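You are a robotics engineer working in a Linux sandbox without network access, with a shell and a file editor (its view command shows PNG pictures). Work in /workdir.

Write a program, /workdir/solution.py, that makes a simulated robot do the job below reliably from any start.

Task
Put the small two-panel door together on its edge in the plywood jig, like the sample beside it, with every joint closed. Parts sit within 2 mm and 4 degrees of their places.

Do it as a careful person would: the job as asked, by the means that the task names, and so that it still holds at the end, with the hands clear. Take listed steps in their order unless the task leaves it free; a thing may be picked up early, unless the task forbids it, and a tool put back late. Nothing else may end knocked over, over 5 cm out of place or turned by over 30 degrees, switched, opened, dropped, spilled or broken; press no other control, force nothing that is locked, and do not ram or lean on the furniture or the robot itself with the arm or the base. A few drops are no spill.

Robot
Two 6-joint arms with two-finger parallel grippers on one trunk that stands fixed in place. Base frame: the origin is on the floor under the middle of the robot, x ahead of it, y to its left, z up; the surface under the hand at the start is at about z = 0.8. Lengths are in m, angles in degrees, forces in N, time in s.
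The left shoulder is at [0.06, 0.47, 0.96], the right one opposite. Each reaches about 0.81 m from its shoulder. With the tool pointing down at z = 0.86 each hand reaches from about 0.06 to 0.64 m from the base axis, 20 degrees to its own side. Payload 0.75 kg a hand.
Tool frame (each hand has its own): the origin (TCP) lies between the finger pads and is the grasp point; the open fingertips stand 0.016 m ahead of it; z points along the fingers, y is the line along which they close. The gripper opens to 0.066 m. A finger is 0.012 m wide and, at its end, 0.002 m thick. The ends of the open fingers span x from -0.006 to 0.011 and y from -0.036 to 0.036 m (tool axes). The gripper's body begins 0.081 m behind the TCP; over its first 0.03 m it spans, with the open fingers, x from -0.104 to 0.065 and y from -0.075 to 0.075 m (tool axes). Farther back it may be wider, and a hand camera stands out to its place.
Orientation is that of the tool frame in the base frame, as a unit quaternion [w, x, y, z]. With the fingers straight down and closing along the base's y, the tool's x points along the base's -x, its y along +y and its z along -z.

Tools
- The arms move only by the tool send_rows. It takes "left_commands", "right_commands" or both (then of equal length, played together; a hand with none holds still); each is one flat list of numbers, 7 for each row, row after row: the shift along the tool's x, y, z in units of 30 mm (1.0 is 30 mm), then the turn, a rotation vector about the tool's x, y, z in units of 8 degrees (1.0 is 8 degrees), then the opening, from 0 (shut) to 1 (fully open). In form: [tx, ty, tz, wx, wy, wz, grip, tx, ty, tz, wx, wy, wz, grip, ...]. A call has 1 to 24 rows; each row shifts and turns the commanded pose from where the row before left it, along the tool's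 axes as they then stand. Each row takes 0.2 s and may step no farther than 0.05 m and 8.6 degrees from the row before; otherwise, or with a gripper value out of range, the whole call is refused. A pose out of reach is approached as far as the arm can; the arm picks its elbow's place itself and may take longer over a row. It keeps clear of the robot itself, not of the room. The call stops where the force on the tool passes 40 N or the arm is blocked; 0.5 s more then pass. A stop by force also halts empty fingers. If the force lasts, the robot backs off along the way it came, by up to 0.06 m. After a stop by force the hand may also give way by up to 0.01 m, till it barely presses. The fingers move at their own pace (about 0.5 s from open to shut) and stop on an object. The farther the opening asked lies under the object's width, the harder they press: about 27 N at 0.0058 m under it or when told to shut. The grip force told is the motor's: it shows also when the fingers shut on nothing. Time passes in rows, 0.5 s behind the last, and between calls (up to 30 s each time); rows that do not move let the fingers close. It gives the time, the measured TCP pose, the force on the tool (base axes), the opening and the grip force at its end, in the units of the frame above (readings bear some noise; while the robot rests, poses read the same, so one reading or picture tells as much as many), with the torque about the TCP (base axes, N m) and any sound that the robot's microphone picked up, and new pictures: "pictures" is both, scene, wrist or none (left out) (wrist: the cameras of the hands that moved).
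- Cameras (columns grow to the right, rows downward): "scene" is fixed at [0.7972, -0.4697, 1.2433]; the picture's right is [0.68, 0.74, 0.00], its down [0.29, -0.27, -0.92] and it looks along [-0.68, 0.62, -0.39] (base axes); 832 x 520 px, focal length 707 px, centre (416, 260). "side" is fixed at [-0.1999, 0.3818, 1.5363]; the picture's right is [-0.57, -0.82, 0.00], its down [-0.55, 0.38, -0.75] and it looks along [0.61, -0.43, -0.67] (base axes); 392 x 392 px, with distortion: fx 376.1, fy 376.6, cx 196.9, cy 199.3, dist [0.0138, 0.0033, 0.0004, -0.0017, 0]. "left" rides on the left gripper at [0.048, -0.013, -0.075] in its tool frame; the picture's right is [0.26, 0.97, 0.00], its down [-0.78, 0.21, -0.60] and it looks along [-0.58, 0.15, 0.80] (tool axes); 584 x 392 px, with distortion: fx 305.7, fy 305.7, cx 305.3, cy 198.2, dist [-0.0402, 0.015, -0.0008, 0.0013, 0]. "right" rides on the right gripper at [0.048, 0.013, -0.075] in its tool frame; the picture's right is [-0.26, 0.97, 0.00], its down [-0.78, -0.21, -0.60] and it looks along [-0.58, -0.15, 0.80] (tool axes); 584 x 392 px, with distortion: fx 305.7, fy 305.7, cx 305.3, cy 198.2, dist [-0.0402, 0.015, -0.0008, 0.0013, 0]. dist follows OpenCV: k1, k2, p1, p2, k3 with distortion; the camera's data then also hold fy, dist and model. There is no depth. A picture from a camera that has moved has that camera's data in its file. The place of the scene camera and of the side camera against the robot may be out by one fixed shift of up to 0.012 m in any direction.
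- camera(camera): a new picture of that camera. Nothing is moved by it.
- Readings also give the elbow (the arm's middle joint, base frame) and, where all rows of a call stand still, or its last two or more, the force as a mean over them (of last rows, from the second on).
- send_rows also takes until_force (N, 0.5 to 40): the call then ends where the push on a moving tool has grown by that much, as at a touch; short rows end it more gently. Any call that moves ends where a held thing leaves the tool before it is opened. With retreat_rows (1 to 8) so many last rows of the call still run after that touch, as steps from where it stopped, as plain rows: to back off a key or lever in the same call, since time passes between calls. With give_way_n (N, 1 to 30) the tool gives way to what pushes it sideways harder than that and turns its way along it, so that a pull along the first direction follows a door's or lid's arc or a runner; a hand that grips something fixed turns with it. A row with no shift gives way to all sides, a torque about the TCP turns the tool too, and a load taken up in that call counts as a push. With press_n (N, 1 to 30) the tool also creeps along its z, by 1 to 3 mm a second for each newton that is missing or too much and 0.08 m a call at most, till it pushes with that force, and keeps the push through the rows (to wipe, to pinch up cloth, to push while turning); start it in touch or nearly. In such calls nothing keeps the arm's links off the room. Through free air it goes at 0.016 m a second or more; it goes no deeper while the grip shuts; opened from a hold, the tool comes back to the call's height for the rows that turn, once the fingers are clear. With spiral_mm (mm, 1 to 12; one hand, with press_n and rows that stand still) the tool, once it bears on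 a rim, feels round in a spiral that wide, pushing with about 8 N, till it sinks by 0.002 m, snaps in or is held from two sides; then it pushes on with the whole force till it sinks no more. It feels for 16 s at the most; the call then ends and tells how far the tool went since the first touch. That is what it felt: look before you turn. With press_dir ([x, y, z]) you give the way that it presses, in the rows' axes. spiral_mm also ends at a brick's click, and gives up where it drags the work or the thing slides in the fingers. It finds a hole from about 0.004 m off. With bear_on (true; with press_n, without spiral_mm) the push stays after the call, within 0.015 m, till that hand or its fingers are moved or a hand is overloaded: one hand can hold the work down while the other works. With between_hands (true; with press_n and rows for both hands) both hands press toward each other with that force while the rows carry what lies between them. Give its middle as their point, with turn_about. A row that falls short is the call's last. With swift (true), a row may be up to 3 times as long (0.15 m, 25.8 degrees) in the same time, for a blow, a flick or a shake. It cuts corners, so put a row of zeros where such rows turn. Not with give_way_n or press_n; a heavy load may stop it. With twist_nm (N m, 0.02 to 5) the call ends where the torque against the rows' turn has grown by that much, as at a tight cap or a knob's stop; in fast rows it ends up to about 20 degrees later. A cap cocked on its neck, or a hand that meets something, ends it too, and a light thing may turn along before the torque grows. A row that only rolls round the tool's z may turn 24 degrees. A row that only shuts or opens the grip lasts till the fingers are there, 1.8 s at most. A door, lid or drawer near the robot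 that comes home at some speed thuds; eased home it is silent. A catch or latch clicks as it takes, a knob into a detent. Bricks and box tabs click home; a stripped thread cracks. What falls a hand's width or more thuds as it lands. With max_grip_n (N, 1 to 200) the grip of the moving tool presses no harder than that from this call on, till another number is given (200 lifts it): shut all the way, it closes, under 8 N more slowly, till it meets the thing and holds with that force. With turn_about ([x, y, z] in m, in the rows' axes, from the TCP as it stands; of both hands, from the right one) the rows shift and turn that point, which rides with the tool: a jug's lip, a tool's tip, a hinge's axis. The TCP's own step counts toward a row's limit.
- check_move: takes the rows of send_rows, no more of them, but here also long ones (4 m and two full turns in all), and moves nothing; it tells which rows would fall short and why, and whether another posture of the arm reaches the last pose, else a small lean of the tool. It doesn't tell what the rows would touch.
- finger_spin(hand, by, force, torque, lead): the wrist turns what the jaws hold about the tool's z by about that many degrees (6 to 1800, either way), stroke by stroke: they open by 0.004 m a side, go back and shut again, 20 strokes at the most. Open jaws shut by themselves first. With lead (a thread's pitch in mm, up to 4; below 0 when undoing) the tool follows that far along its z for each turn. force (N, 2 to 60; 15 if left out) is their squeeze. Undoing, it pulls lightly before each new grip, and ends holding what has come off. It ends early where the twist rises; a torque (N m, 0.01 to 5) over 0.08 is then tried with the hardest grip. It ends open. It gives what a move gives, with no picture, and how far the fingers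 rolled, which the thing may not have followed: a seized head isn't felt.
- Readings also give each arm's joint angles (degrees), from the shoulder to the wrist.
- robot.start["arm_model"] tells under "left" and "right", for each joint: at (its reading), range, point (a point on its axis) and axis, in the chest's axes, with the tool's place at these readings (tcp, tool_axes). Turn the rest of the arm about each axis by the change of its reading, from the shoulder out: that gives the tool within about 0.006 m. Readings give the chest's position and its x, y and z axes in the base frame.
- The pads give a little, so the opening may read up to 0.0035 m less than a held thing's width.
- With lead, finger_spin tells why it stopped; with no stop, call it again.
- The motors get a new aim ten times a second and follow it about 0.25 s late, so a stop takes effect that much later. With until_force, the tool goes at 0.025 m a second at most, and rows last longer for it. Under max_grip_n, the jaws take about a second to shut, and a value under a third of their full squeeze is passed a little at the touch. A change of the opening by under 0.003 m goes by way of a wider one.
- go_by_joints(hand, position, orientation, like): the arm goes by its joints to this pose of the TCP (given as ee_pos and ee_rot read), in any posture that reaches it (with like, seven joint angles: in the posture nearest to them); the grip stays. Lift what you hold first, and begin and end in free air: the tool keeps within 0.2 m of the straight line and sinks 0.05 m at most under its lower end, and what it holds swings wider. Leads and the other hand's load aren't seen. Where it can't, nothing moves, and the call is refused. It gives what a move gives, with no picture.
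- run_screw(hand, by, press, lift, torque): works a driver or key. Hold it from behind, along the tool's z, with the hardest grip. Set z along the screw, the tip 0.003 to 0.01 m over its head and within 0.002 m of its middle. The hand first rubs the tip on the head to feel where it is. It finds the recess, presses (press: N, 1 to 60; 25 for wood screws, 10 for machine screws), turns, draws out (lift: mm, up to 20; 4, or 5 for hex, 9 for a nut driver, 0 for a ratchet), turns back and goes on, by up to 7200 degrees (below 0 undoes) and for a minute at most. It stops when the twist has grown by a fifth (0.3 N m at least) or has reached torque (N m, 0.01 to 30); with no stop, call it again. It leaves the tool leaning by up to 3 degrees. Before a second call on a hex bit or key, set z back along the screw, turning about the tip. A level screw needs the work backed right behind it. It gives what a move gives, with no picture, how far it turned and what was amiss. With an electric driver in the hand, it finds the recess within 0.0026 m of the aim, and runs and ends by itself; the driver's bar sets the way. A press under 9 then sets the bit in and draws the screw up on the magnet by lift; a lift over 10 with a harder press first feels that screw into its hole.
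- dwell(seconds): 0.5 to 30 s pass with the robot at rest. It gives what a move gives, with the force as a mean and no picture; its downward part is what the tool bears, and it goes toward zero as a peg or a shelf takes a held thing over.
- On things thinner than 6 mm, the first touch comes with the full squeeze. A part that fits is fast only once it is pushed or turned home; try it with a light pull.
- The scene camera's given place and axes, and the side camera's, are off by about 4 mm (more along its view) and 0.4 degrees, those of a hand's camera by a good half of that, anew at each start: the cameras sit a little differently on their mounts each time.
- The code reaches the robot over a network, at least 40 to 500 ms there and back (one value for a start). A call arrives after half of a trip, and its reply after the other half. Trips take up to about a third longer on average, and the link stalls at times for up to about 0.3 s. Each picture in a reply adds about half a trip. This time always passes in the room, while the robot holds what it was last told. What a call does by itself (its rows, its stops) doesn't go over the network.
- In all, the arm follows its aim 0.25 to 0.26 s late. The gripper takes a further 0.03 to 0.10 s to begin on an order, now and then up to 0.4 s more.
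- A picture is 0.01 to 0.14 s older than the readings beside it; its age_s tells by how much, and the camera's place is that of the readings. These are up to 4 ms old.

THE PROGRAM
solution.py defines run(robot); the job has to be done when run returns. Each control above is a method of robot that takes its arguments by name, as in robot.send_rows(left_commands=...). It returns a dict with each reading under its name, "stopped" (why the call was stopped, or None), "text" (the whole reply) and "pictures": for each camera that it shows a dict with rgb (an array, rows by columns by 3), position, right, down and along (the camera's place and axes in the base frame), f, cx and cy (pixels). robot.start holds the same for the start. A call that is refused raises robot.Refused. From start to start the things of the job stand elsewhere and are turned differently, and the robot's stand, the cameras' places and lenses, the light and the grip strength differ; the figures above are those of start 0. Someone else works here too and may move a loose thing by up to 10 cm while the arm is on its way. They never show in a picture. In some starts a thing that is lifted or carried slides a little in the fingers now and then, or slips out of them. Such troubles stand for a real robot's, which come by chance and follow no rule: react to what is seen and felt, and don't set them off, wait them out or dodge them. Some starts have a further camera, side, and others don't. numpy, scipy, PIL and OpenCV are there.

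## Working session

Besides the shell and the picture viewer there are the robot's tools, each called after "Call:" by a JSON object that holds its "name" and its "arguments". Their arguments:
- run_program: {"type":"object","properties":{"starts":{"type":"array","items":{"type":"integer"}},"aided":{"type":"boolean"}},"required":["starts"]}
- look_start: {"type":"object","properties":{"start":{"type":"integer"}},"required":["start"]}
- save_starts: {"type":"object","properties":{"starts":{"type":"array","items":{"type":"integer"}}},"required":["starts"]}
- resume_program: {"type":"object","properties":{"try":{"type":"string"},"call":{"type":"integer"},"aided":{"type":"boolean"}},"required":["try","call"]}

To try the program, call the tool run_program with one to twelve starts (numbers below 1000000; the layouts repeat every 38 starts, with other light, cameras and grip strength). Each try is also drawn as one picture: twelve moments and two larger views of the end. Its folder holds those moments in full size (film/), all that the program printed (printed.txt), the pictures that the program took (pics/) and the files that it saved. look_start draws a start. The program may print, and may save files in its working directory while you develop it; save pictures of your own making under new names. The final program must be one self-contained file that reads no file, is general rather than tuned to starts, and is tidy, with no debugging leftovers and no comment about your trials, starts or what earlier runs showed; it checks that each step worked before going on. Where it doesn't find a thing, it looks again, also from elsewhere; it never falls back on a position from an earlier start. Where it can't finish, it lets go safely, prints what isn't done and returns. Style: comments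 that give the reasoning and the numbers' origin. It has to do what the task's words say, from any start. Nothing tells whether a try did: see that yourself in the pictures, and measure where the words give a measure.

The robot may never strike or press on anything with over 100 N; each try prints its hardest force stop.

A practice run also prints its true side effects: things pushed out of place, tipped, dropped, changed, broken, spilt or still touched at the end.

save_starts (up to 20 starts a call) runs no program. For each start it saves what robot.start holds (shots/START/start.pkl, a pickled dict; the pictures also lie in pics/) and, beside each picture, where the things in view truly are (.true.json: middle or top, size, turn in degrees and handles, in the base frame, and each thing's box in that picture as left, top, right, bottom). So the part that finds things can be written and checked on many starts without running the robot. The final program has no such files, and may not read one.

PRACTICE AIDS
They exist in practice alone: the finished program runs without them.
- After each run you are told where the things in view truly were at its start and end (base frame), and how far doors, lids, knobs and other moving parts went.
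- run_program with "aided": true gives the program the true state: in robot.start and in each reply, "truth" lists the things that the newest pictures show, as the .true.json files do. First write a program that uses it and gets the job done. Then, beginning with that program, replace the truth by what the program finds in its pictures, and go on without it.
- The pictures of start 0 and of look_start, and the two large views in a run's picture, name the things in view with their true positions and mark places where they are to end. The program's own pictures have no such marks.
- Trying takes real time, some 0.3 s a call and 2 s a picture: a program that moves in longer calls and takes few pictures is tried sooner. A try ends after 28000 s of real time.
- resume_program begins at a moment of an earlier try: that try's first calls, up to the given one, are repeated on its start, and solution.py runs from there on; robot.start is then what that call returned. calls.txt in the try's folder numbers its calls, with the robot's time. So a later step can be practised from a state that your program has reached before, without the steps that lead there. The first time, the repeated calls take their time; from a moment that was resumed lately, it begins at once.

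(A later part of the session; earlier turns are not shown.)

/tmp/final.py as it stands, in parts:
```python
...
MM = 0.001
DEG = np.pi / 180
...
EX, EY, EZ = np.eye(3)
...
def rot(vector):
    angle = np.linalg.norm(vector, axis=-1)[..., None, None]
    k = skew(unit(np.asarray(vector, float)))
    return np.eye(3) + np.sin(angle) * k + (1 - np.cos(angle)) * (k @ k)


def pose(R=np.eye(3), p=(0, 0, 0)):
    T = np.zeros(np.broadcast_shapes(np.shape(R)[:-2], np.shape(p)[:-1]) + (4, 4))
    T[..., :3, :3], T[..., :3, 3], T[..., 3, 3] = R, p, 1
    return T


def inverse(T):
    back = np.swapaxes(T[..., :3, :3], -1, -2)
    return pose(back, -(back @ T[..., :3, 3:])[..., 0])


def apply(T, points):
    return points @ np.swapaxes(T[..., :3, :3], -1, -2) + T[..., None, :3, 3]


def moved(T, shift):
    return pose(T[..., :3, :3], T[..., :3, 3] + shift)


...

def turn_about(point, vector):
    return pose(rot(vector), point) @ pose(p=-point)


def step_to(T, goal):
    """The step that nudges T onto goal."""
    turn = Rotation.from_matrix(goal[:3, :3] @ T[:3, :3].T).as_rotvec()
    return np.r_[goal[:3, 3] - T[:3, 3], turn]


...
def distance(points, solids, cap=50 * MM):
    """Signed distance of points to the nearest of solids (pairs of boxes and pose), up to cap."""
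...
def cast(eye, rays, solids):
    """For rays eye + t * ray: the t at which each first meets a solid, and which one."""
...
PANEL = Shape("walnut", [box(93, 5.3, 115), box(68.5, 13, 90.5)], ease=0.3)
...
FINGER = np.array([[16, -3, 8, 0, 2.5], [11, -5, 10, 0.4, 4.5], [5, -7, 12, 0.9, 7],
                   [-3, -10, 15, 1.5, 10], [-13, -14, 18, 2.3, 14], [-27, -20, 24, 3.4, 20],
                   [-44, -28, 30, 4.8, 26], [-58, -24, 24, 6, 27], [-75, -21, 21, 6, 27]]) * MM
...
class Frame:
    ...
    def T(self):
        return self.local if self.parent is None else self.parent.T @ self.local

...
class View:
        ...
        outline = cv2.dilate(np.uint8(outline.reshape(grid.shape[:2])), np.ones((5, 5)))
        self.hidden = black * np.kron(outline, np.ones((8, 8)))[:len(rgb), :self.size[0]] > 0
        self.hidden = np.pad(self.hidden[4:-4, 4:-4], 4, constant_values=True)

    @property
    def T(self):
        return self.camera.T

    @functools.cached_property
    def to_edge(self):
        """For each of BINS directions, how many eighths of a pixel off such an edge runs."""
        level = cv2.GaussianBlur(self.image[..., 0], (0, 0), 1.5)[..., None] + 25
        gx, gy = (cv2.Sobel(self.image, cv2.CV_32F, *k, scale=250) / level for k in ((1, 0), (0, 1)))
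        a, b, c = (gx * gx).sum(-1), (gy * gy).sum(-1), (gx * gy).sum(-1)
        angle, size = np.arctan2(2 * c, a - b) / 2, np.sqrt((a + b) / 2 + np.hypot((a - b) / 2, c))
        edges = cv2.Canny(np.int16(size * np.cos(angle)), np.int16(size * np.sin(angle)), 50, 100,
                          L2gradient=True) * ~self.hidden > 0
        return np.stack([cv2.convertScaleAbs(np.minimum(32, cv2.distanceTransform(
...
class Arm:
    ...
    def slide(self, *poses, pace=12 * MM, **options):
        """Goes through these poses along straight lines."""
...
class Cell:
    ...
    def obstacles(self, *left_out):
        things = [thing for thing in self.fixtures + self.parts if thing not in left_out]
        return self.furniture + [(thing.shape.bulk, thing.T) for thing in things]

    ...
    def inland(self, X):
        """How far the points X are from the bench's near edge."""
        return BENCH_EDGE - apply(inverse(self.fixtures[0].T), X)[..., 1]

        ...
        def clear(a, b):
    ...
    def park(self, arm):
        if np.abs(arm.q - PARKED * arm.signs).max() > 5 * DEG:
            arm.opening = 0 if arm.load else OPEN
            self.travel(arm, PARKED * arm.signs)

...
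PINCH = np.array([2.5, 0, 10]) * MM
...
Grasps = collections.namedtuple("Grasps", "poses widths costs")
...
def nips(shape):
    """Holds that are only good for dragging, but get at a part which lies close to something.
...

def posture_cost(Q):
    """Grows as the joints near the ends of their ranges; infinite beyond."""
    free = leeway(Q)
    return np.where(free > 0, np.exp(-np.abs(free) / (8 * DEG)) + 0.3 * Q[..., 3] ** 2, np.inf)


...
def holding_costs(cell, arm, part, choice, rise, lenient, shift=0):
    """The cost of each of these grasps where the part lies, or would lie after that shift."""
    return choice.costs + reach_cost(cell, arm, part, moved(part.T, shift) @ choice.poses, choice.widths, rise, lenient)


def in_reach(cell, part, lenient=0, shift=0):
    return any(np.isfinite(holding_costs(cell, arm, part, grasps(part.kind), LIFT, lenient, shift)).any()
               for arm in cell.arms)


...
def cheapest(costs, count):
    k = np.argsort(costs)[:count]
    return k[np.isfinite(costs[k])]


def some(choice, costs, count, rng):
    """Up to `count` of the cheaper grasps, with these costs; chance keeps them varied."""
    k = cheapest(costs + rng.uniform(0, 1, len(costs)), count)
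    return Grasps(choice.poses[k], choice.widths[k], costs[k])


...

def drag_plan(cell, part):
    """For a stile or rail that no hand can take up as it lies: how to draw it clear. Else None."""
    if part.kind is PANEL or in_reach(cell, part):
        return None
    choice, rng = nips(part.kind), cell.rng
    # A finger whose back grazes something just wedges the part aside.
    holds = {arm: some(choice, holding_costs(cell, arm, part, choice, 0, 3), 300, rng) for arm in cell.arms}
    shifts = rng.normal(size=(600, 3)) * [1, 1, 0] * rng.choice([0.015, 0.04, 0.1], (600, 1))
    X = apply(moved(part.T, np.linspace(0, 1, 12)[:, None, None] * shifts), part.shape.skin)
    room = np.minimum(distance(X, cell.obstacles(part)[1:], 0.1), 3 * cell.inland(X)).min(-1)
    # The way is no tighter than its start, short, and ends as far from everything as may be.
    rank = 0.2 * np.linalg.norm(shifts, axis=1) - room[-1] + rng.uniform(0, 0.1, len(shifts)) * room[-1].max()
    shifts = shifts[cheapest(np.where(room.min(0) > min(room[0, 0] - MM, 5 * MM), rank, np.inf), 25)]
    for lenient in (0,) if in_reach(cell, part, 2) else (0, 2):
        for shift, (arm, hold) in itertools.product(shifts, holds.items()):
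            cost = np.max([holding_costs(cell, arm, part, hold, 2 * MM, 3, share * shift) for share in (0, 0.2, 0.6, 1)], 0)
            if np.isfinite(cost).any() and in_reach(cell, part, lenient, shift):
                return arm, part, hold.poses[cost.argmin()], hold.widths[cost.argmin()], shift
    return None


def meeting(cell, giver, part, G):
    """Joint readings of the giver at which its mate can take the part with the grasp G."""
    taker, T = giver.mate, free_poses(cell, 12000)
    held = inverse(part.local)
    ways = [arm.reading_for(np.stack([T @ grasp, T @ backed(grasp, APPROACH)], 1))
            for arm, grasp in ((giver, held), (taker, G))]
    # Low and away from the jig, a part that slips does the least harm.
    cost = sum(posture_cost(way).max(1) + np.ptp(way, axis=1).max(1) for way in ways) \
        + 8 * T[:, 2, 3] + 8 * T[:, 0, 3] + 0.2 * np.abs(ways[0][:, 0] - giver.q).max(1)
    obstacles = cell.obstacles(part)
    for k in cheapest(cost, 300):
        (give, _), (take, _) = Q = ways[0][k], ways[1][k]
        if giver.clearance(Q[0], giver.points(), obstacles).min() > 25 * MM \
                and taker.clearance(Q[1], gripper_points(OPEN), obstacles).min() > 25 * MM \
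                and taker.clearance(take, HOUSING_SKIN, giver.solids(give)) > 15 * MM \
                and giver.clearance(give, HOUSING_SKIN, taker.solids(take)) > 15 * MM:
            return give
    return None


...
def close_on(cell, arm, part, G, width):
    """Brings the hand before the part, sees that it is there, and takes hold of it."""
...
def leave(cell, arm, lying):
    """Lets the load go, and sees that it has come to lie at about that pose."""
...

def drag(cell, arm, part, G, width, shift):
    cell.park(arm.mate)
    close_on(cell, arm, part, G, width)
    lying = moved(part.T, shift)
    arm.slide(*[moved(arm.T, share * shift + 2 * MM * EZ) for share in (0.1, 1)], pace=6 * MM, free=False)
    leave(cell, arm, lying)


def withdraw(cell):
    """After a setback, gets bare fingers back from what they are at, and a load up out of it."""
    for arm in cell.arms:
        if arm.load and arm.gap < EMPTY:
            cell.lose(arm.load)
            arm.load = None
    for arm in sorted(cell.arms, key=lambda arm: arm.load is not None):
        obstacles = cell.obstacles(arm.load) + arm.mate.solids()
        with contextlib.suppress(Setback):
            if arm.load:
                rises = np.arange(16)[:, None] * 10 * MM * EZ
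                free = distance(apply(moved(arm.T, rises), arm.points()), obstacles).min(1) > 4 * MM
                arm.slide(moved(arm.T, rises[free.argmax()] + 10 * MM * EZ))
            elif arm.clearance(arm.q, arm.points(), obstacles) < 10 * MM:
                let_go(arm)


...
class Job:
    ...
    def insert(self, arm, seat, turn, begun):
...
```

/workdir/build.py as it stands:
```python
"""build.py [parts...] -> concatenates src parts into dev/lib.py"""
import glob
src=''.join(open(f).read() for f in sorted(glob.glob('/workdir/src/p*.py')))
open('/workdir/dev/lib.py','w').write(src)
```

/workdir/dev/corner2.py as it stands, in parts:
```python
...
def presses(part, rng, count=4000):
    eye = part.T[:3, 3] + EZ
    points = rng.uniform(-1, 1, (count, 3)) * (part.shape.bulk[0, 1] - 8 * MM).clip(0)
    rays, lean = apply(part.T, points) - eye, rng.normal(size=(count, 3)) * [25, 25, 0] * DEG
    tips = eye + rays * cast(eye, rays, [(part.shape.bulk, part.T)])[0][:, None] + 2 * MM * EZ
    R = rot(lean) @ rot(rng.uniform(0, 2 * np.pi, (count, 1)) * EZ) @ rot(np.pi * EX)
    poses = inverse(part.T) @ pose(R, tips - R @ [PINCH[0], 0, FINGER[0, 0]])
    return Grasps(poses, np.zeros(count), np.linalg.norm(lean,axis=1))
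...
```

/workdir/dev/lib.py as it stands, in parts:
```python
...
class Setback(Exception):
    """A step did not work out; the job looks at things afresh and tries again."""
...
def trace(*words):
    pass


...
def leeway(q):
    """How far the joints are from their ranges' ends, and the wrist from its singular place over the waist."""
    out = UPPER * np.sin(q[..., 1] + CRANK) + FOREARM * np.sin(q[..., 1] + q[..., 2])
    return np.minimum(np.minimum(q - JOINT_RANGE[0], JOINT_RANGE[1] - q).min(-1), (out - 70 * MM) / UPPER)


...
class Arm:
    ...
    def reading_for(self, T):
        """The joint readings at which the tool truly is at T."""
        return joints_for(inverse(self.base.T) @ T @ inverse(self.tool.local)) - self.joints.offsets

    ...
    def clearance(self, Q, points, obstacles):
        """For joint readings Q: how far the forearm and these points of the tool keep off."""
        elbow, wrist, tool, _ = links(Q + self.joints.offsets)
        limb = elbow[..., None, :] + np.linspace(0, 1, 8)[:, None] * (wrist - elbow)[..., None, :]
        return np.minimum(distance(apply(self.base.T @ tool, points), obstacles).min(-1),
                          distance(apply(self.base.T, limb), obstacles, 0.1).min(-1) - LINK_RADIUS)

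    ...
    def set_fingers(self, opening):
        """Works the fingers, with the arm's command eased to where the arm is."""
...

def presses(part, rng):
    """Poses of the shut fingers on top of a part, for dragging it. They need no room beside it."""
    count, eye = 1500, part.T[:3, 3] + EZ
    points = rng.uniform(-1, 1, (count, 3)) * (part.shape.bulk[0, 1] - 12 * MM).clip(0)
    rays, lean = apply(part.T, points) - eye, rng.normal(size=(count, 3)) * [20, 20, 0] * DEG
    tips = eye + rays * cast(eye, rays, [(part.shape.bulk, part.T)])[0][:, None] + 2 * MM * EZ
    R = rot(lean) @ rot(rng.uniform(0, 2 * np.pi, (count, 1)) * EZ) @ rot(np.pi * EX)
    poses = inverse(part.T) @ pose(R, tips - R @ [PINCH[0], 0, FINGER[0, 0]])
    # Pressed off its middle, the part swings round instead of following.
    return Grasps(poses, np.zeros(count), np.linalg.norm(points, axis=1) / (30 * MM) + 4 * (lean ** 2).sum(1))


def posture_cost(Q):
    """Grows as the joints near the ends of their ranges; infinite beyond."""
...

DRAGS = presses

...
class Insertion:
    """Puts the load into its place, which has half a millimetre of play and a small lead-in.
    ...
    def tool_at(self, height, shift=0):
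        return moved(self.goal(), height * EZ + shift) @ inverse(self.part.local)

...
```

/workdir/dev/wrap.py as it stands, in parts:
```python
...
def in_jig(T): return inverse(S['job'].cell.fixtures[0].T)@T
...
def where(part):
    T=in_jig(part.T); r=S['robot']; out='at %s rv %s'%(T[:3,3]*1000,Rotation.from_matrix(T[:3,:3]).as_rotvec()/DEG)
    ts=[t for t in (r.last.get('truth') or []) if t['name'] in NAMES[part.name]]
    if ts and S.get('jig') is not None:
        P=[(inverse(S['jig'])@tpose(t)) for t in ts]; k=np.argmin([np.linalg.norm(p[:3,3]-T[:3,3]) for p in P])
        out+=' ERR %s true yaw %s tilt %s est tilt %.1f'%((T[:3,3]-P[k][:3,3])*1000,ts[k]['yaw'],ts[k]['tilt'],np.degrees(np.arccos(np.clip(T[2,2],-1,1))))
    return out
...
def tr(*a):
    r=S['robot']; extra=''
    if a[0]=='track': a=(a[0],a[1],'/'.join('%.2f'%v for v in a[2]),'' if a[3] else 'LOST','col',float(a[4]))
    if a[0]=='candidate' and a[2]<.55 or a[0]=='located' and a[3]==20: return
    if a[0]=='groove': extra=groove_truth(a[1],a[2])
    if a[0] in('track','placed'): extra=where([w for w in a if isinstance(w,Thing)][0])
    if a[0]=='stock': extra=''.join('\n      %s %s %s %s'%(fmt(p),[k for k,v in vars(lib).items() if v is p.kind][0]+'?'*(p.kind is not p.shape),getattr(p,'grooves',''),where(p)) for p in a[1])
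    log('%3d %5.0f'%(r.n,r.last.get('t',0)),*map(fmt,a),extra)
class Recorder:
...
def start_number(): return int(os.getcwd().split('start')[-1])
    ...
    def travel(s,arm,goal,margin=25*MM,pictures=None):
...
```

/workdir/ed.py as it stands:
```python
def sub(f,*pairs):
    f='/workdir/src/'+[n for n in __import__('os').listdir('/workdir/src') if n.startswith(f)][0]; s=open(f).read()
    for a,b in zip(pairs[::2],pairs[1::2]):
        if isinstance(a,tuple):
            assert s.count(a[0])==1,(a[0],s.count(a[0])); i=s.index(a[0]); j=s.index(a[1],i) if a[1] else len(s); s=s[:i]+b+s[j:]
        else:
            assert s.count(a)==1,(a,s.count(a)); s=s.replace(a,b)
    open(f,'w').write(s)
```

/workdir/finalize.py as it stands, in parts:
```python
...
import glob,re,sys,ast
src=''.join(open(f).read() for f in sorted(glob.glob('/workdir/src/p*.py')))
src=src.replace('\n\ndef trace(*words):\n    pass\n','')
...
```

```bash
cd /workdir; cat > /tmp/e.py <<'EOF'
import sys; sys.path.insert(0,'/workdir')
from ed import sub
sub('p8', ('@functools.cache\ndef nips(shape):','def posture_cost(Q):'), '''def presses(part, rng):
    """Poses of the shut fingers just over a part, for dragging it; they need no room beside it."""
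    count, eye = 4000, part.T[:3, 3] + EZ
    points = rng.uniform(-1, 1, (count, 3)) * (part.shape.bulk[0, 1] - 12 * MM).clip(0)
    rays, lean = apply(part.T, points) - eye, rng.normal(size=(count, 3)) * [20, 20, 0] * DEG
    tips = eye + rays * cast(eye, rays, [(part.shape.bulk, part.T)])[0][:, None] + 2 * MM * EZ
    R = rot(lean) @ rot(rng.uniform(0, 2 * np.pi, (count, 1)) * EZ) @ rot(np.pi * EX)
    poses = inverse(part.T) @ pose(R, tips - R @ [PINCH[0], 0, FINGER[0, 0]])
    # Pressed off its middle, the part swings round as it follows.
    return Grasps(poses, np.zeros(count), np.linalg.norm(points, axis=1) / (40 * MM) + 4 * (lean ** 2).sum(1))


''', ('DRAGS = presses','def meeting('), '''def drag_plan(cell, part):
    """For a stile or rail that no hand can take up as it lies: how to draw it clear. Else None."""
    if part.kind is PANEL or in_reach(cell, part):
        return None
    choice, rng, shifts = presses(part, cell.rng), cell.rng, []
    holds = {arm: some(choice, holding_costs(cell, arm, part, choice, 0, 0), 200, rng) for arm in cell.arms}
    # Short ways are tried first; long ones lead along the jig, out from behind the door.
    for size in ((12, 12), (40, 40), (100, 30), (220, 15)):
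        ways = rng.normal(size=(200, 2)) * size * MM @ cell.fixtures[0].T[:3, :2].T
        X = apply(moved(part.T, np.linspace(0, 1, 12)[:, None, None] * ways), part.shape.skin)
        room = np.minimum(distance(X, cell.obstacles(part)[1:], 0.1), 3 * cell.inland(X)).min(-1)
        # A way is no tighter than its start, and ends as far from everything as may be.
        rank = rng.uniform(0, 0.2, len(ways)) * room[-1].max() - room[-1]
        shifts += list(ways[cheapest(np.where(room.min(0) > min(room[0, 0] - MM, 5 * MM), rank, np.inf), 7)])
    for lenient, shift in itertools.product((0,) if in_reach(cell, part, 2) else (0, 2), shifts):
        plans = []
        for arm, hold in holds.items():
            cost = np.max([holding_costs(cell, arm, part, hold, 0, 1, share * shift) for share in np.linspace(0, 1, 5)], 0)
            plans += [(cost[k], arm, part, hold.poses[k], shift) for k in cheapest(cost, 1)]
        if plans and in_reach(cell, part, lenient, shift):
            return min(plans, key=lambda plan: plan[0])[1:]
    return None


''')
sub('p9', ('def drag(cell','def withdraw('), '''def drag(cell, arm, part, G, shift):
    """Draws a part over the bench under the fingertips, which grip it better than the bench does."""
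    trace("plan", "drag", part, arm.side, shift * 1000, (part.T @ G)[:3, 2], G[:3, 3] * 1000)
    cell.park(arm.mate)
    close_on(cell, arm, part, G, 0)
    lying, goal = moved(part.T, shift), arm.T[:3, 3] + shift
    # Ten millimetres too far down press with about 4 N. The arm then trails, and makes up for it.
    for gain in (1, 2):
        down = moved(arm.T, -10 * MM * EZ)
        arm.slide(down, moved(down, (goal - down[:3, 3]) * [gain, gain, 0]), pace=6 * MM, free=False)
        trace("dragged", (arm.T[:3, 3] - goal) * 1000)
    leave(cell, arm, lying)


''')
sub('p1', ('def turn_about(point','def step_to('), '')
EOF
python /tmp/e.py; python build.py; python finalize.py /tmp/final.py
cd dev; export OPENBLAS_NUM_THREADS=1; (timeout 500 python corner.py press 0 40 > /tmp/c1.txt 2>&1 &); timeout 500 python corner.py press 40 80 > /tmp/c2.txt 2>&1; sleep 15; cat /tmp/c1.txt /tmp/c2.txt | grep -v "in reach"; cat /tmp/c1.txt /tmp/c2.txt | grep -c "in reach"
```

```text
2314 lines, longest 127
0 rail jig [0.5  0.02] built 5 at [-101.  -73.    9.] dir 9  | press right [-92.   7.] (4s)
1 stile jig [0.45 0.02] built 6 at [-32. -71.  17.] dir 8  | press right [-24.   4.] (3s)
4 rail jig [0.5  0.07] built 4 at [-62. -88.  17.] dir -0  | press left [ 3. 20.] (1s)
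6 rail jig [0.45 0.02] built 5 at [101. -77.  17.] dir -6  | press left [-13.  11.] (4s)
7 stile jig [0.5  0.02] built 6 at [ 4. 69. 17.] dir 2  | press left [-4. 28.] (2s)
10 rail jig [0.5  0.07] built 5 at [-39. -68.   9.] dir -14  | press NONE (1s)
12 rail jig [ 0.45 -0.03] built 5 at [-73. -71.   9.] dir -11 len2  | press right [-57.   8.] (3s)
13 stile jig [0.5  0.07] built 6 at [-75. -49.  17.] dir -5  | press right [ 13. -18.] (1s)
15 stile jig [0.5  0.02] built 6 at [-49. -85.  17.] dir 1  | press right [ 1. 19.] (1s)
16 rail jig [0.45 0.02] built 5 at [ 99. -73.   9.] dir 3  | press left [-8.  6.] (2s)
17 stile jig [0.5  0.07] built 6 at [-49. -48.  17.] dir 0  | press right [ -8. -19.] (1s)
18 rail jig [ 0.5  -0.03] built 5 at [ 70. -57.   9.] dir -1  | press NONE (4s)
19 stile jig [ 0.45 -0.03] built 6 at [ 26. -87.  17.] dir -2  | press right [-583.   22.] (3s)
20 rail jig [ 0.5  -0.03] built 4 at [ 30. -73.  17.] dir 5  | press right [-17.   3.] (1s)
21 stile jig [0.4  0.07] built 6 at [ -9. -67.   9.] dir 0  | press right [-614.    3.] (5s)
25 stile jig [ 0.45 -0.08] built 6 at [-29. -70.  17.] dir 5  | press right [-36.  -0.] (3s)
26 rail jig [ 0.5  -0.03] built 5 at [205. -73.  17.] dir -2  | press NONE (1s)
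29 stile jig [ 0.5  -0.08] built 6 at [ 18. -73.   9.] dir -4  | press right [-365.   10.] (2s)
33 stile jig [ 0.5  -0.03] built 6 at [-119.  -82.   17.] dir 3 len2  | press right [-10.  13.] (1s)
34 rail jig [ 0.4  -0.08] built 4 at [100. -67.   9.] dir 7 len2  | press right [-15.  -1.] (2s)
35 stile jig [ 0.4  -0.03] built 6 at [ 37. -61.  17.] dir 6  | press right [-138.   -8.] (3s)
37 stile jig [0.4  0.02] built 6 at [ 11. -82.  17.] dir 3  | press right [-186.   10.] (5s)
39 stile jig [0.5  0.02] built 6 at [-29.  61.  17.] dir 6  | press left [-4. 28.] (2s)
41 stile jig [0.45 0.07] built 6 at [ 34. -76.  17.] dir 6  | press right [-92.   7.] (2s)
43 stile jig [0.45 0.02] built 6 at [ 4. 72.  9.] dir 4  | press right [-4. 28.] (2s)
44 rail jig [ 0.5  -0.08] built 4 at [-30. -90.  17.] dir -3  | press right [ 3. 20.] (1s)
45 stile jig [0.5  0.02] built 6 at [ 33. -56.  17.] dir -0  | press right [-525.   -8.] (2s)
46 rail jig [0.45 0.07] built 5 at [ 53. -49.  17.] dir 4  | press left [ 17. -17.] (1s)
49 stile jig [ 0.4  -0.03] built 6 at [-10. -63.   9.] dir -3  | press NONE (10s)
50 rail jig [0.5  0.07] built 3 at [ 53. -61.   9.] dir -8 len2  | press left [ 2. -6.] (1s)
51 stile jig [0.45 0.07] built 6 at [-50. -52.  17.] dir 3 len2  | press right [ -6. -17.] (2s)
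52 rail jig [0.5  0.02] built 4 at [135. -78.  17.] dir -16  | press NONE (7s)
55 stile jig [0.5  0.07] built 6 at [-25. -84.  17.] dir -2  | press right [-33.  18.] (2s)
57 stile jig [0.4  0.02] built 6 at [-66. -86.  17.] dir -3 len2  | press right [ 3. 20.] (2s)
61 stile jig [ 0.45 -0.03] built 6 at [ -6. -82.  17.] dir 3  | press right [-186.   10.] (3s)
64 rail jig [0.45 0.07] built 5 at [-37. -71.   9.] dir -12  | press left [-70.   3.] (3s)
65 stile jig [ 0.4  -0.08] built 6 at [  3. -61.  17.] dir 4  | press right [-75.  -7.] (4s)
66 rail jig [0.5  0.07] built 4 at [ 97. -84.  17.] dir -5  | press NONE (5s)
68 rail jig [ 0.45 -0.03] built 3 at [-79. -60.   9.] dir -2 len2  | press right [ 3. -8.] (1s)
69 stile jig [0.4  0.02] built 6 at [  8. -62.  17.] dir -7  | press right [-76.  -5.] (3s)
71 stile jig [ 0.5  -0.03] built 6 at [ -5. -59.   9.] dir -2  | press NONE (4s)
72 rail jig [0.5  0.07] built 5 at [ 75. -64.  17.] dir 19  | press left [-1. -4.] (3s)
73 stile jig [ 0.5  -0.03] built 6 at [-15. -67.   9.] dir -3  | press right [-121.   -4.] (4s)
77 stile jig [0.4  0.07] built 6 at [-26. -73.  17.] dir 0  | press left [-24.   4.] (5s)
78 rail jig [ 0.5  -0.03] built 3 at [-62. -78.   9.] dir 5  | press right [-13.  11.] (1s)
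35
```

```bash
cd /workdir; cat > /tmp/e.py <<'EOF'
import sys; sys.path.insert(0,'/workdir')
from ed import sub
sub('p8','''((12, 12), (40, 40), (100, 30), (220, 15)):
        ways = rng.normal(size=(200, 2)) * size''','''((20, 20), (70, 70), (130, 25), (260, 20)):
        ways = rng.uniform(-1, 1, (200, 2)) * size''')
EOF
python /tmp/e.py; python build.py
cat >> dev/wrap.py <<'EOF'
def drop_behind(stage,which):
    """Lets the which-th part of that stage fall behind its seat."""
    rn=np.random.default_rng(start_number()); _r=Insertion.run; st=dict(seen=[],done=False)
    def run(s,begun):
        if s.seat.stage==stage and s.seat in SEATS and not st['done'] and not begun:
            if s.part not in st['seen']: st['seen'].append(s.part)
            if len(st['seen'])>=which:
                c,arm=s.cell,s.arm; c.park(arm.mate)
                for k in range(60):
                    off=c.fixtures[0].T[:3,:3]@np.array([rn.uniform(-50,50),-rn.uniform(65-k*.7,75-k*.7),0])*MM
                    q=arm.reading_for(s.tool_at(s.seat.levels[0]+16*MM-(rn.uniform(0,.06) if stage==3 else 0),off))
                    if leeway(q)>0 and arm.clearance(q,arm.points(),c.obstacles(s.part))>8*MM:
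                        st['done']=True; c.travel(arm,q); tr('plan DROP',s.part,in_jig(s.part.T)[:3,3]*1000)
                        try: arm.set_fingers(arm.gap+12*MM)
                        except Setback: pass
                        arm.set_fingers(0); raise Setback('dropped on purpose')
        return _r(s,begun)
    Insertion.run=run
EOF
cat > solution.py <<'EOF'
import sys; sys.path.insert(0,'/workdir/dev')
import wrap
def run(robot):
    n=wrap.start_number()
    if n>=1100: wrap.drop_behind(*((3,1) if n%2 else (1,1+n//2%3)))
    wrap.run(robot,2400)
EOF
cd dev; export OPENBLAS_NUM_THREADS=1; (timeout 400 python mock2.py 3 28 15 -d0.15 > /tmp/m1.txt 2>&1 &); timeout 400 python mock2.py 7 33 31 -m0.15 2>&1 | tail -20; sleep 10; cat /tmp/m1.txt | tail -30
```

```text
start 7 OK calls 144 t 404 cpu 24 picks 8 drags 0 drops 1 setbacks 1
start 33 OK calls 152 t 419 cpu 23 picks 8 drags 1 drops 0 setbacks 0
start 31 OK calls 152 t 414 cpu 41 picks 11 drags 1 drops 2 setbacks 2
start 3 OK calls 157 t 432 cpu 26 picks 9 drags 1 drops 1 setbacks 1
start 28 OK calls 160 t 453 cpu 31 picks 9 drags 1 drops 1 setbacks 1
start 15 OK calls 153 t 427 cpu 31 picks 8 drags 0 drops 1 setbacks 1
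```

Call:
{"name": "run_program", "arguments": {"starts": [1117,1130,1133,1135,1102,1104,1106,1108,1110,1111,1113,1119], "aided": true}}

```text
start 1117: the program ran to its end; ended at 1092 s after 364 calls; force stops 0; side effects: none; picture: runs/026_start1117/film.png
truly, at the start (base frame, m): door stile middle [0.343, 0.059, 0.817], turned -84.0 degrees; end rail middle [0.292, -0.294, 0.809], turned 105.0 degrees; end rail middle [0.472, 0.133, 0.815], turned -10.0 degrees; cross rail middle [0.461, 0.023, 0.809], turned -12.0 degrees; raised panel middle [0.282, 0.32, 0.861], turned -90.0 degrees; raised panel middle [0.338, 0.32, 0.861], turned -90.0 degrees; door stile middle [0.263, 0.114, 0.817], turned -78.0 degrees; sample door middle [0.445, 0.37, 0.897], turned -90.0 degrees; new maple spindle middle [0.37, -0.755, 0.851], turned -90.0 degrees; brass finial middle [0.4, -0.862, 0.927], turned -90.0 degrees; dyed maple slat middle [0.56, -0.445, 0.828], turned -89.0 degrees; maple spindle middle [0.4, -0.905, 0.861], turned -90.0 degrees; sanding block middle [0.535, -0.89, 0.815], turned -82.0 degrees; split spindle middle [0.4, -0.948, 0.861], turned -90.0 degrees; dye pot middle [0.766, -0.72, 0.86], turned -90.0 degrees; gallery base middle [0.4, -0.99, 0.862], turned -90.0 degrees
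truly, at the end (base frame, m): door stile middle [0.4, 0.07, 0.829], turned -90.0 degrees; end rail middle [0.4, 0.182, 0.897], turned -90.0 degrees; end rail middle [0.401, -0.043, 0.897], turned 90.0 degrees; cross rail middle [0.4, 0.07, 0.897], turned -90.0 degrees; raised panel middle [0.4, 0.126, 0.896], turned 90.0 degrees; raised panel middle [0.401, 0.013, 0.896], turned 90.0 degrees; door stile middle [0.401, 0.07, 0.965], turned 90.0 degrees; sample door middle [0.445, 0.37, 0.897], turned -90.0 degrees; new maple spindle middle [0.37, -0.755, 0.851], turned -90.0 degrees; brass finial middle [0.4, -0.862, 0.927], turned -90.0 degrees; dyed maple slat middle [0.56, -0.445, 0.828], turned -89.0 degrees
Setback: the rail has moved.
Setback: dropped on purpose.
Setback: the stile does not go in.
The door is together.

start 1130: the program ran to its end; ended at 710 s after 227 calls; force stops 0; side effects: none; picture: runs/026_start1130/film.png
truly, at the start (base frame, m): door stile middle [0.399, 0.039, 0.817], turned 93.0 degrees; end rail middle [0.532, -0.051, 0.809], turned 1.0 degrees; end rail middle [0.412, -0.256, 0.809], turned 78.0 degrees; cross rail middle [0.287, -0.282, 0.809], turned 95.0 degrees; raised panel middle [0.332, 0.32, 0.861], turned -90.0 degrees; raised panel middle [0.388, 0.32, 0.861], turned -90.0 degrees; door stile middle [0.338, 0.007, 0.817], turned -95.0 degrees; sample door middle [0.495, 0.37, 0.897], turned -90.0 degrees; paper-wrapped board middle [0.752, 0.162, 0.815], turned -90.0 degrees
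truly, at the end (base frame, m): door stile middle [0.45, 0.069, 0.829], turned 90.0 degrees; end rail middle [0.451, 0.182, 0.897], turned -90.0 degrees; end rail middle [0.451, -0.043, 0.897], turned 90.0 degrees; cross rail middle [0.451, 0.069, 0.897], turned -90.0 degrees; raised panel middle [0.451, 0.125, 0.896], turned 90.0 degrees; raised panel middle [0.45, 0.013, 0.896], turned 90.0 degrees; door stile middle [0.451, 0.069, 0.964], turned -90.0 degrees; sample door middle [0.495, 0.37, 0.897], turned -90.0 degrees; new maple spindle middle [0.42, -0.755, 0.851], turned -90.0 degrees
Setback: dropped on purpose.
The door is together.

start 1133: the program ran to its end; ended at 988 s after 311 calls; force stops 0; side effects: none; picture: runs/026_start1133/film.png
truly, at the start (base frame, m): door stile middle [0.383, 0.014, 0.817], turned -77.0 degrees; end rail middle [0.508, 0.07, 0.809], turned -176.0 degrees; end rail middle [0.392, -0.303, 0.809], turned 79.0 degrees; cross rail middle [0.466, -0.273, 0.816], turned -168.0 degrees; raised panel middle [0.332, 0.32, 0.861], turned -90.0 degrees; raised panel middle [0.388, 0.32, 0.861], turned -90.0 degrees; door stile middle [0.31, 0.0, 0.817], turned -92.0 degrees; sample door middle [0.495, 0.37, 0.897], turned -90.0 degrees
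truly, at the end (base frame, m): door stile middle [0.45, 0.07, 0.829], turned -90.0 degrees; end rail middle [0.45, -0.042, 0.897], turned 90.0 degrees; end rail middle [0.451, 0.183, 0.897], turned -90.0 degrees; cross rail middle [0.45, 0.07, 0.897], turned 90.0 degrees; raised panel middle [0.45, 0.126, 0.896], turned 90.0 degrees; raised panel middle [0.45, 0.015, 0.896], turned 90.0 degrees; door stile middle [0.45, 0.07, 0.964], turned -90.0 degrees; sample door middle [0.495, 0.37, 0.897], turned -90.0 degrees; new maple spindle middle [0.42, -0.755, 0.851], turned -90.0 degrees
Setback: dropped on purpose.
Setback: the stile is not where it was put down.
The door is together.

start 1135: the program ran to its end; ended at 777 s after 259 calls; force stops 0; side effects: none; picture: runs/026_start1135/film.png
truly, at the start (base frame, m): door stile middle [0.349, 0.005, 0.817], turned -92.0 degrees; end rail middle [0.457, -0.336, 0.809], turned 117.0 degrees; end rail middle [0.467, -0.218, 0.809], turned 179.0 degrees; cross rail middle [0.276, -0.196, 0.817], turned -85.0 degrees; raised panel middle [0.282, 0.22, 0.861], turned -90.0 degrees; raised panel middle [0.338, 0.22, 0.861], turned -90.0 degrees; door stile middle [0.275, -0.036, 0.817], turned -84.0 degrees; sample door middle [0.445, 0.27, 0.897], turned -90.0 degrees; small pigeonhole drawer middle [0.74, -0.152, 0.857], turned -1.0 degrees; dyed maple slat middle [0.559, -0.545, 0.828], turned -90.0 degrees
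truly, at the end (base frame, m): door stile middle [0.4, -0.03, 0.829], turned 90.0 degrees; end rail middle [0.4, -0.142, 0.897], turned 90.0 degrees; end rail middle [0.4, 0.083, 0.897], turned -90.0 degrees; cross rail middle [0.401, -0.029, 0.897], turned 90.0 degrees; raised panel middle [0.401, 0.027, 0.896], turned 90.0 degrees; raised panel middle [0.4, -0.085, 0.896], turned 90.0 degrees; door stile middle [0.401, -0.029, 0.965], turned 90.0 degrees; sample door middle [0.445, 0.27, 0.897], turned -90.0 degrees; dyed maple slat middle [0.546, -0.55, 0.828], turned -85.0 degrees
Setback: dropped on purpose.
The door is together.

start 1102: the program ran to its end; ended at 578 s after 203 calls; force stops 0; side effects: none; picture: runs/026_start1102/film.png
truly, at the start (base frame, m): door stile middle [0.381, 0.051, 0.817], turned -97.0 degrees; end rail middle [0.516, 0.12, 0.809], turned -13.0 degrees; end rail middle [0.314, -0.11, 0.809], turned 86.0 degrees; cross rail middle [0.471, -0.096, 0.869], turned -145.0 degrees; raised panel middle [0.332, 0.32, 0.861], turned -90.0 degrees; raised panel middle [0.388, 0.32, 0.861], turned -90.0 degrees; door stile middle [0.298, 0.103, 0.817], turned -88.0 degrees; sample door middle [0.495, 0.37, 0.897], turned -90.0 degrees
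truly, at the end (base frame, m): door stile middle [0.45, 0.07, 0.829], turned -90.0 degrees; end rail middle [0.451, -0.043, 0.897], turned 90.0 degrees; end rail middle [0.45, 0.183, 0.897], turned -90.0 degrees; cross rail middle [0.451, 0.07, 0.897], turned -90.0 degrees; raised panel middle [0.45, 0.126, 0.896], turned -90.0 degrees; raised panel middle [0.451, 0.014, 0.896], turned 90.0 degrees; door stile middle [0.451, 0.07, 0.964], turned -90.0 degrees; sample door middle [0.495, 0.37, 0.897], turned -90.0 degrees; new maple spindle middle [0.42, -0.755, 0.851], turned -90.0 degrees
Setback: dropped on purpose.
The door is together.

start 1104: the program ran to its end; ended at 744 s after 249 calls; force stops 0; side effects: none; picture: runs/026_start1104/film.png
truly, at the start (base frame, m): door stile middle [0.334, -0.155, 0.817], turned -100.0 degrees; end rail middle [0.337, -0.506, 0.809], turned 84.0 degrees; end rail middle [0.434, -0.157, 0.837], turned 94.0 degrees; cross rail middle [0.351, -0.44, 0.809], turned 94.0 degrees; raised panel middle [0.282, 0.12, 0.861], turned -90.0 degrees; raised panel middle [0.338, 0.12, 0.861], turned -90.0 degrees; door stile middle [0.236, -0.174, 0.817], turned -91.0 degrees; sample door middle [0.445, 0.17, 0.897], turned -90.0 degrees
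truly, at the end (base frame, m): door stile middle [0.4, -0.129, 0.829], turned 90.0 degrees; end rail middle [0.4, -0.242, 0.897], turned 90.0 degrees; end rail middle [0.4, -0.017, 0.897], turned -90.0 degrees; cross rail middle [0.4, -0.129, 0.897], turned 90.0 degrees; raised panel middle [0.4, -0.186, 0.896], turned -90.0 degrees; raised panel middle [0.4, -0.073, 0.896], turned -90.0 degrees; door stile middle [0.4, -0.129, 0.964], turned 90.0 degrees; dyed maple slat middle [0.559, -0.645, 0.828], turned -90.0 degrees
Setback: dropped on purpose.
Setback: the panel did not come up as it should.
Setback: the right arm was stopped (stopped in row 9 (right hand): the held thing left the tool; the commanded pose is now the measured one).
The door is together.

start 1106: the program ran to its end; ended at 661 s after 216 calls; force stops 0; side effects: none; picture: runs/026_start1106/film.png
truly, at the start (base frame, m): door stile middle [0.316, -0.062, 0.817], turned 86.0 degrees; end rail middle [0.501, -0.333, 0.835], turned 90.0 degrees; end rail middle [0.358, -0.256, 0.809], turned -83.0 degrees; cross rail middle [0.251, -0.332, 0.809], turned 0.0 degrees; raised panel middle [0.282, 0.17, 0.861], turned -90.0 degrees; raised panel middle [0.338, 0.17, 0.861], turned -90.0 degrees; door stile middle [0.248, -0.091, 0.817], turned -83.0 degrees; sample door middle [0.445, 0.22, 0.897], turned -90.0 degrees; paper-wrapped board middle [0.702, 0.012, 0.815], turned -90.0 degrees; small pigeonhole drawer middle [0.75, 0.04, 0.857], turned -178.0 degrees
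truly, at the end (base frame, m): door stile middle [0.4, -0.08, 0.829], turned 90.0 degrees; end rail middle [0.4, -0.192, 0.897], turned 90.0 degrees; end rail middle [0.4, 0.033, 0.897], turned -90.0 degrees; cross rail middle [0.4, -0.08, 0.897], turned -90.0 degrees; raised panel middle [0.4, -0.136, 0.896], turned -90.0 degrees; raised panel middle [0.4, -0.024, 0.896], turned 90.0 degrees; door stile middle [0.4, -0.079, 0.964], turned 90.0 degrees; sample door middle [0.445, 0.22, 0.897], turned -90.0 degrees; dyed maple slat middle [0.559, -0.595, 0.828], turned -90.0 degrees
Setback: dropped on purpose.
Setback: the stile is not where it was.
The door is together.

start 1108: the program ran to its end; ended at 685 s after 231 calls; force stops 0; side effects: none; picture: runs/026_start1108/film.png
truly, at the start (base frame, m): door stile middle [0.324, -0.098, 0.817], turned -89.0 degrees; end rail middle [0.453, -0.169, 0.809], turned 1.0 degrees; end rail middle [0.348, -0.38, 0.809], turned 8.0 degrees; cross rail middle [0.447, -0.319, 0.809], turned -80.0 degrees; raised panel middle [0.282, 0.22, 0.861], turned -90.0 degrees; raised panel middle [0.338, 0.22, 0.861], turned -90.0 degrees; door stile middle [0.239, 0.01, 0.817], turned -88.0 degrees; sample door middle [0.445, 0.27, 0.897], turned -90.0 degrees; small pigeonhole drawer middle [0.74, -0.151, 0.857], turned -1.0 degrees; dyed maple slat middle [0.56, -0.545, 0.828], turned -89.0 degrees
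truly, at the end (base frame, m): door stile middle [0.4, -0.03, 0.829], turned -90.0 degrees; end rail middle [0.4, 0.082, 0.897], turned -90.0 degrees; end rail middle [0.4, -0.143, 0.897], turned 90.0 degrees; cross rail middle [0.4, -0.031, 0.897], turned -90.0 degrees; raised panel middle [0.4, 0.026, 0.896], turned 90.0 degrees; raised panel middle [0.4, -0.086, 0.896], turned -90.0 degrees; door stile middle [0.4, -0.031, 0.964], turned -90.0 degrees; sample door middle [0.445, 0.27, 0.897], turned -90.0 degrees; dyed maple slat middle [0.56, -0.545, 0.828], turned -89.0 degrees
Setback: dropped on purpose.
The door is together.

start 1110: the program ran to its end; ended at 633 s after 204 calls; force stops 0; side effects: none; picture: runs/026_start1110/film.png
truly, at the start (base frame, m): door stile middle [0.384, -0.072, 0.817], turned -91.0 degrees; end rail middle [0.4, -0.248, 0.821], turned -101.0 degrees; end rail middle [0.474, -0.257, 0.809], turned -87.0 degrees; cross rail middle [0.354, -0.395, 0.809], turned -87.0 degrees; raised panel middle [0.332, 0.17, 0.861], turned -90.0 degrees; raised panel middle [0.388, 0.17, 0.861], turned -90.0 degrees; door stile middle [0.296, -0.078, 0.817], turned -83.0 degrees; sample door middle [0.495, 0.22, 0.897], turned -90.0 degrees
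truly, at the end (base frame, m): door stile middle [0.45, -0.08, 0.829], turned -90.0 degrees; end rail middle [0.45, 0.033, 0.897], turned -90.0 degrees; end rail middle [0.45, -0.193, 0.897], turned 90.0 degrees; cross rail middle [0.45, -0.08, 0.897], turned 90.0 degrees; raised panel middle [0.45, -0.136, 0.896], turned -90.0 degrees; raised panel middle [0.45, -0.023, 0.896], turned 90.0 degrees; door stile middle [0.451, -0.08, 0.964], turned 90.0 degrees; sample door middle [0.495, 0.22, 0.897], turned -90.0 degrees
Setback: dropped on purpose.
The door is together.

start 1111: the program ran to its end; ended at 1011 s after 330 calls; force stops 0; side effects: none; picture: runs/026_start1111/film.png
truly, at the start (base frame, m): door stile middle [0.334, -0.065, 0.817], turned -89.0 degrees; end rail middle [0.472, -0.285, 0.809], turned 9.0 degrees; end rail middle [0.316, -0.352, 0.809], turned -106.0 degrees; cross rail middle [0.389, -0.21, 0.827], turned 83.0 degrees; raised panel middle [0.282, 0.22, 0.861], turned -90.0 degrees; raised panel middle [0.338, 0.22, 0.861], turned -90.0 degrees; door stile middle [0.243, -0.075, 0.817], turned -92.0 degrees; sample door middle [0.445, 0.27, 0.897], turned -90.0 degrees; paper-wrapped board middle [0.702, 0.062, 0.815], turned -90.0 degrees; small pigeonhole drawer middle [0.75, 0.09, 0.857], turned -178.0 degrees
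truly, at the end (base frame, m): door stile middle [0.4, -0.03, 0.829], turned -90.0 degrees; end rail middle [0.401, -0.142, 0.897], turned 90.0 degrees; end rail middle [0.401, 0.083, 0.897], turned -90.0 degrees; cross rail middle [0.401, -0.029, 0.897], turned 90.0 degrees; raised panel middle [0.401, 0.026, 0.896], turned -90.0 degrees; raised panel middle [0.401, -0.085, 0.896], turned -90.0 degrees; door stile middle [0.401, -0.029, 0.964], turned 90.0 degrees; sample door middle [0.445, 0.27, 0.897], turned -90.0 degrees; dyed maple slat middle [0.56, -0.545, 0.828], turned -89.0 degrees
Setback: the rail is not where it was.
Setback: the right arm was stopped (stopped in row 8 (right hand): the held thing left the tool; the commanded pose is now the measured one).
Setback: dropped on purpose.
The door is together.

start 1113: the program ran to its end; ended at 1214 s after 365 calls; force stops 0; side effects: none; picture: runs/026_start1113/film.png
truly, at the start (base frame, m): door stile middle [0.432, 0.056, 0.817], turned 86.0 degrees; end rail middle [0.563, 0.051, 0.809], turned -4.0 degrees; end rail middle [0.396, -0.285, 0.809], turned -60.0 degrees; cross rail middle [0.327, -0.114, 0.817], turned 37.0 degrees; raised panel middle [0.382, 0.32, 0.861], turned -90.0 degrees; raised panel middle [0.438, 0.32, 0.861], turned -90.0 degrees; door stile middle [0.347, 0.11, 0.817], turned -98.0 degrees; sample door middle [0.545, 0.37, 0.897], turned -90.0 degrees
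truly, at the end (base frame, m): door stile middle [0.5, 0.07, 0.829], turned 90.0 degrees; end rail middle [0.501, 0.183, 0.897], turned -90.0 degrees; end rail middle [0.5, -0.042, 0.897], turned 90.0 degrees; cross rail middle [0.501, 0.071, 0.897], turned 90.0 degrees; raised panel middle [0.501, 0.127, 0.896], turned 90.0 degrees; raised panel middle [0.5, 0.015, 0.896], turned 90.0 degrees; door stile middle [0.552, 0.086, 0.817], turned 90.0 degrees; sample door middle [0.545, 0.37, 0.897], turned -90.0 degrees; new maple spindle middle [0.47, -0.755, 0.851], turned -90.0 degrees
Setback: the rail is not where it was.
Setback: dropped on purpose.
Setback: no hand gets at the stile.
Setback: no hand gets at the stile.
Setback: no hand gets at the stile.
Setback: no hand gets at the stile.
Setback: no hand gets at the stile.
Setback: no hand gets at the stile.
Setback: no hand gets at the stile.
Setback: no hand gets at the stile.
Setback: no hand gets at the stile.
Setback: the stile is not where it was put down.
Setback: the stile is not where it was put down.
Not done; not in place: top stile.

start 1119: the program ran to its end; ended at 681 s after 236 calls; force stops 0; side effects: none; picture: runs/026_start1119/film.png
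truly, at the start (base frame, m): door stile middle [0.361, 0.027, 0.817], turned -88.0 degrees; end rail middle [0.376, -0.348, 0.809], turned -106.0 degrees; end rail middle [0.39, -0.153, 0.809], turned 81.0 degrees; cross rail middle [0.506, 0.001, 0.817], turned -167.0 degrees; raised panel middle [0.332, 0.27, 0.861], turned -90.0 degrees; raised panel middle [0.388, 0.27, 0.861], turned -90.0 degrees; door stile middle [0.298, 0.055, 0.817], turned -99.0 degrees; sample door middle [0.495, 0.32, 0.897], turned -90.0 degrees
truly, at the end (base frame, m): door stile middle [0.45, 0.02, 0.829], turned -90.0 degrees; end rail middle [0.451, -0.093, 0.897], turned 90.0 degrees; end rail middle [0.45, 0.132, 0.897], turned -90.0 degrees; cross rail middle [0.45, 0.02, 0.897], turned -90.0 degrees; raised panel middle [0.45, 0.076, 0.896], turned -90.0 degrees; raised panel middle [0.45, -0.036, 0.896], turned 90.0 degrees; door stile middle [0.45, 0.02, 0.965], turned 90.0 degrees; sample door middle [0.495, 0.32, 0.897], turned -90.0 degrees; new maple spindle middle [0.42, -0.805, 0.851], turned -90.0 degrees
Setback: dropped on purpose.
The door is together.
```

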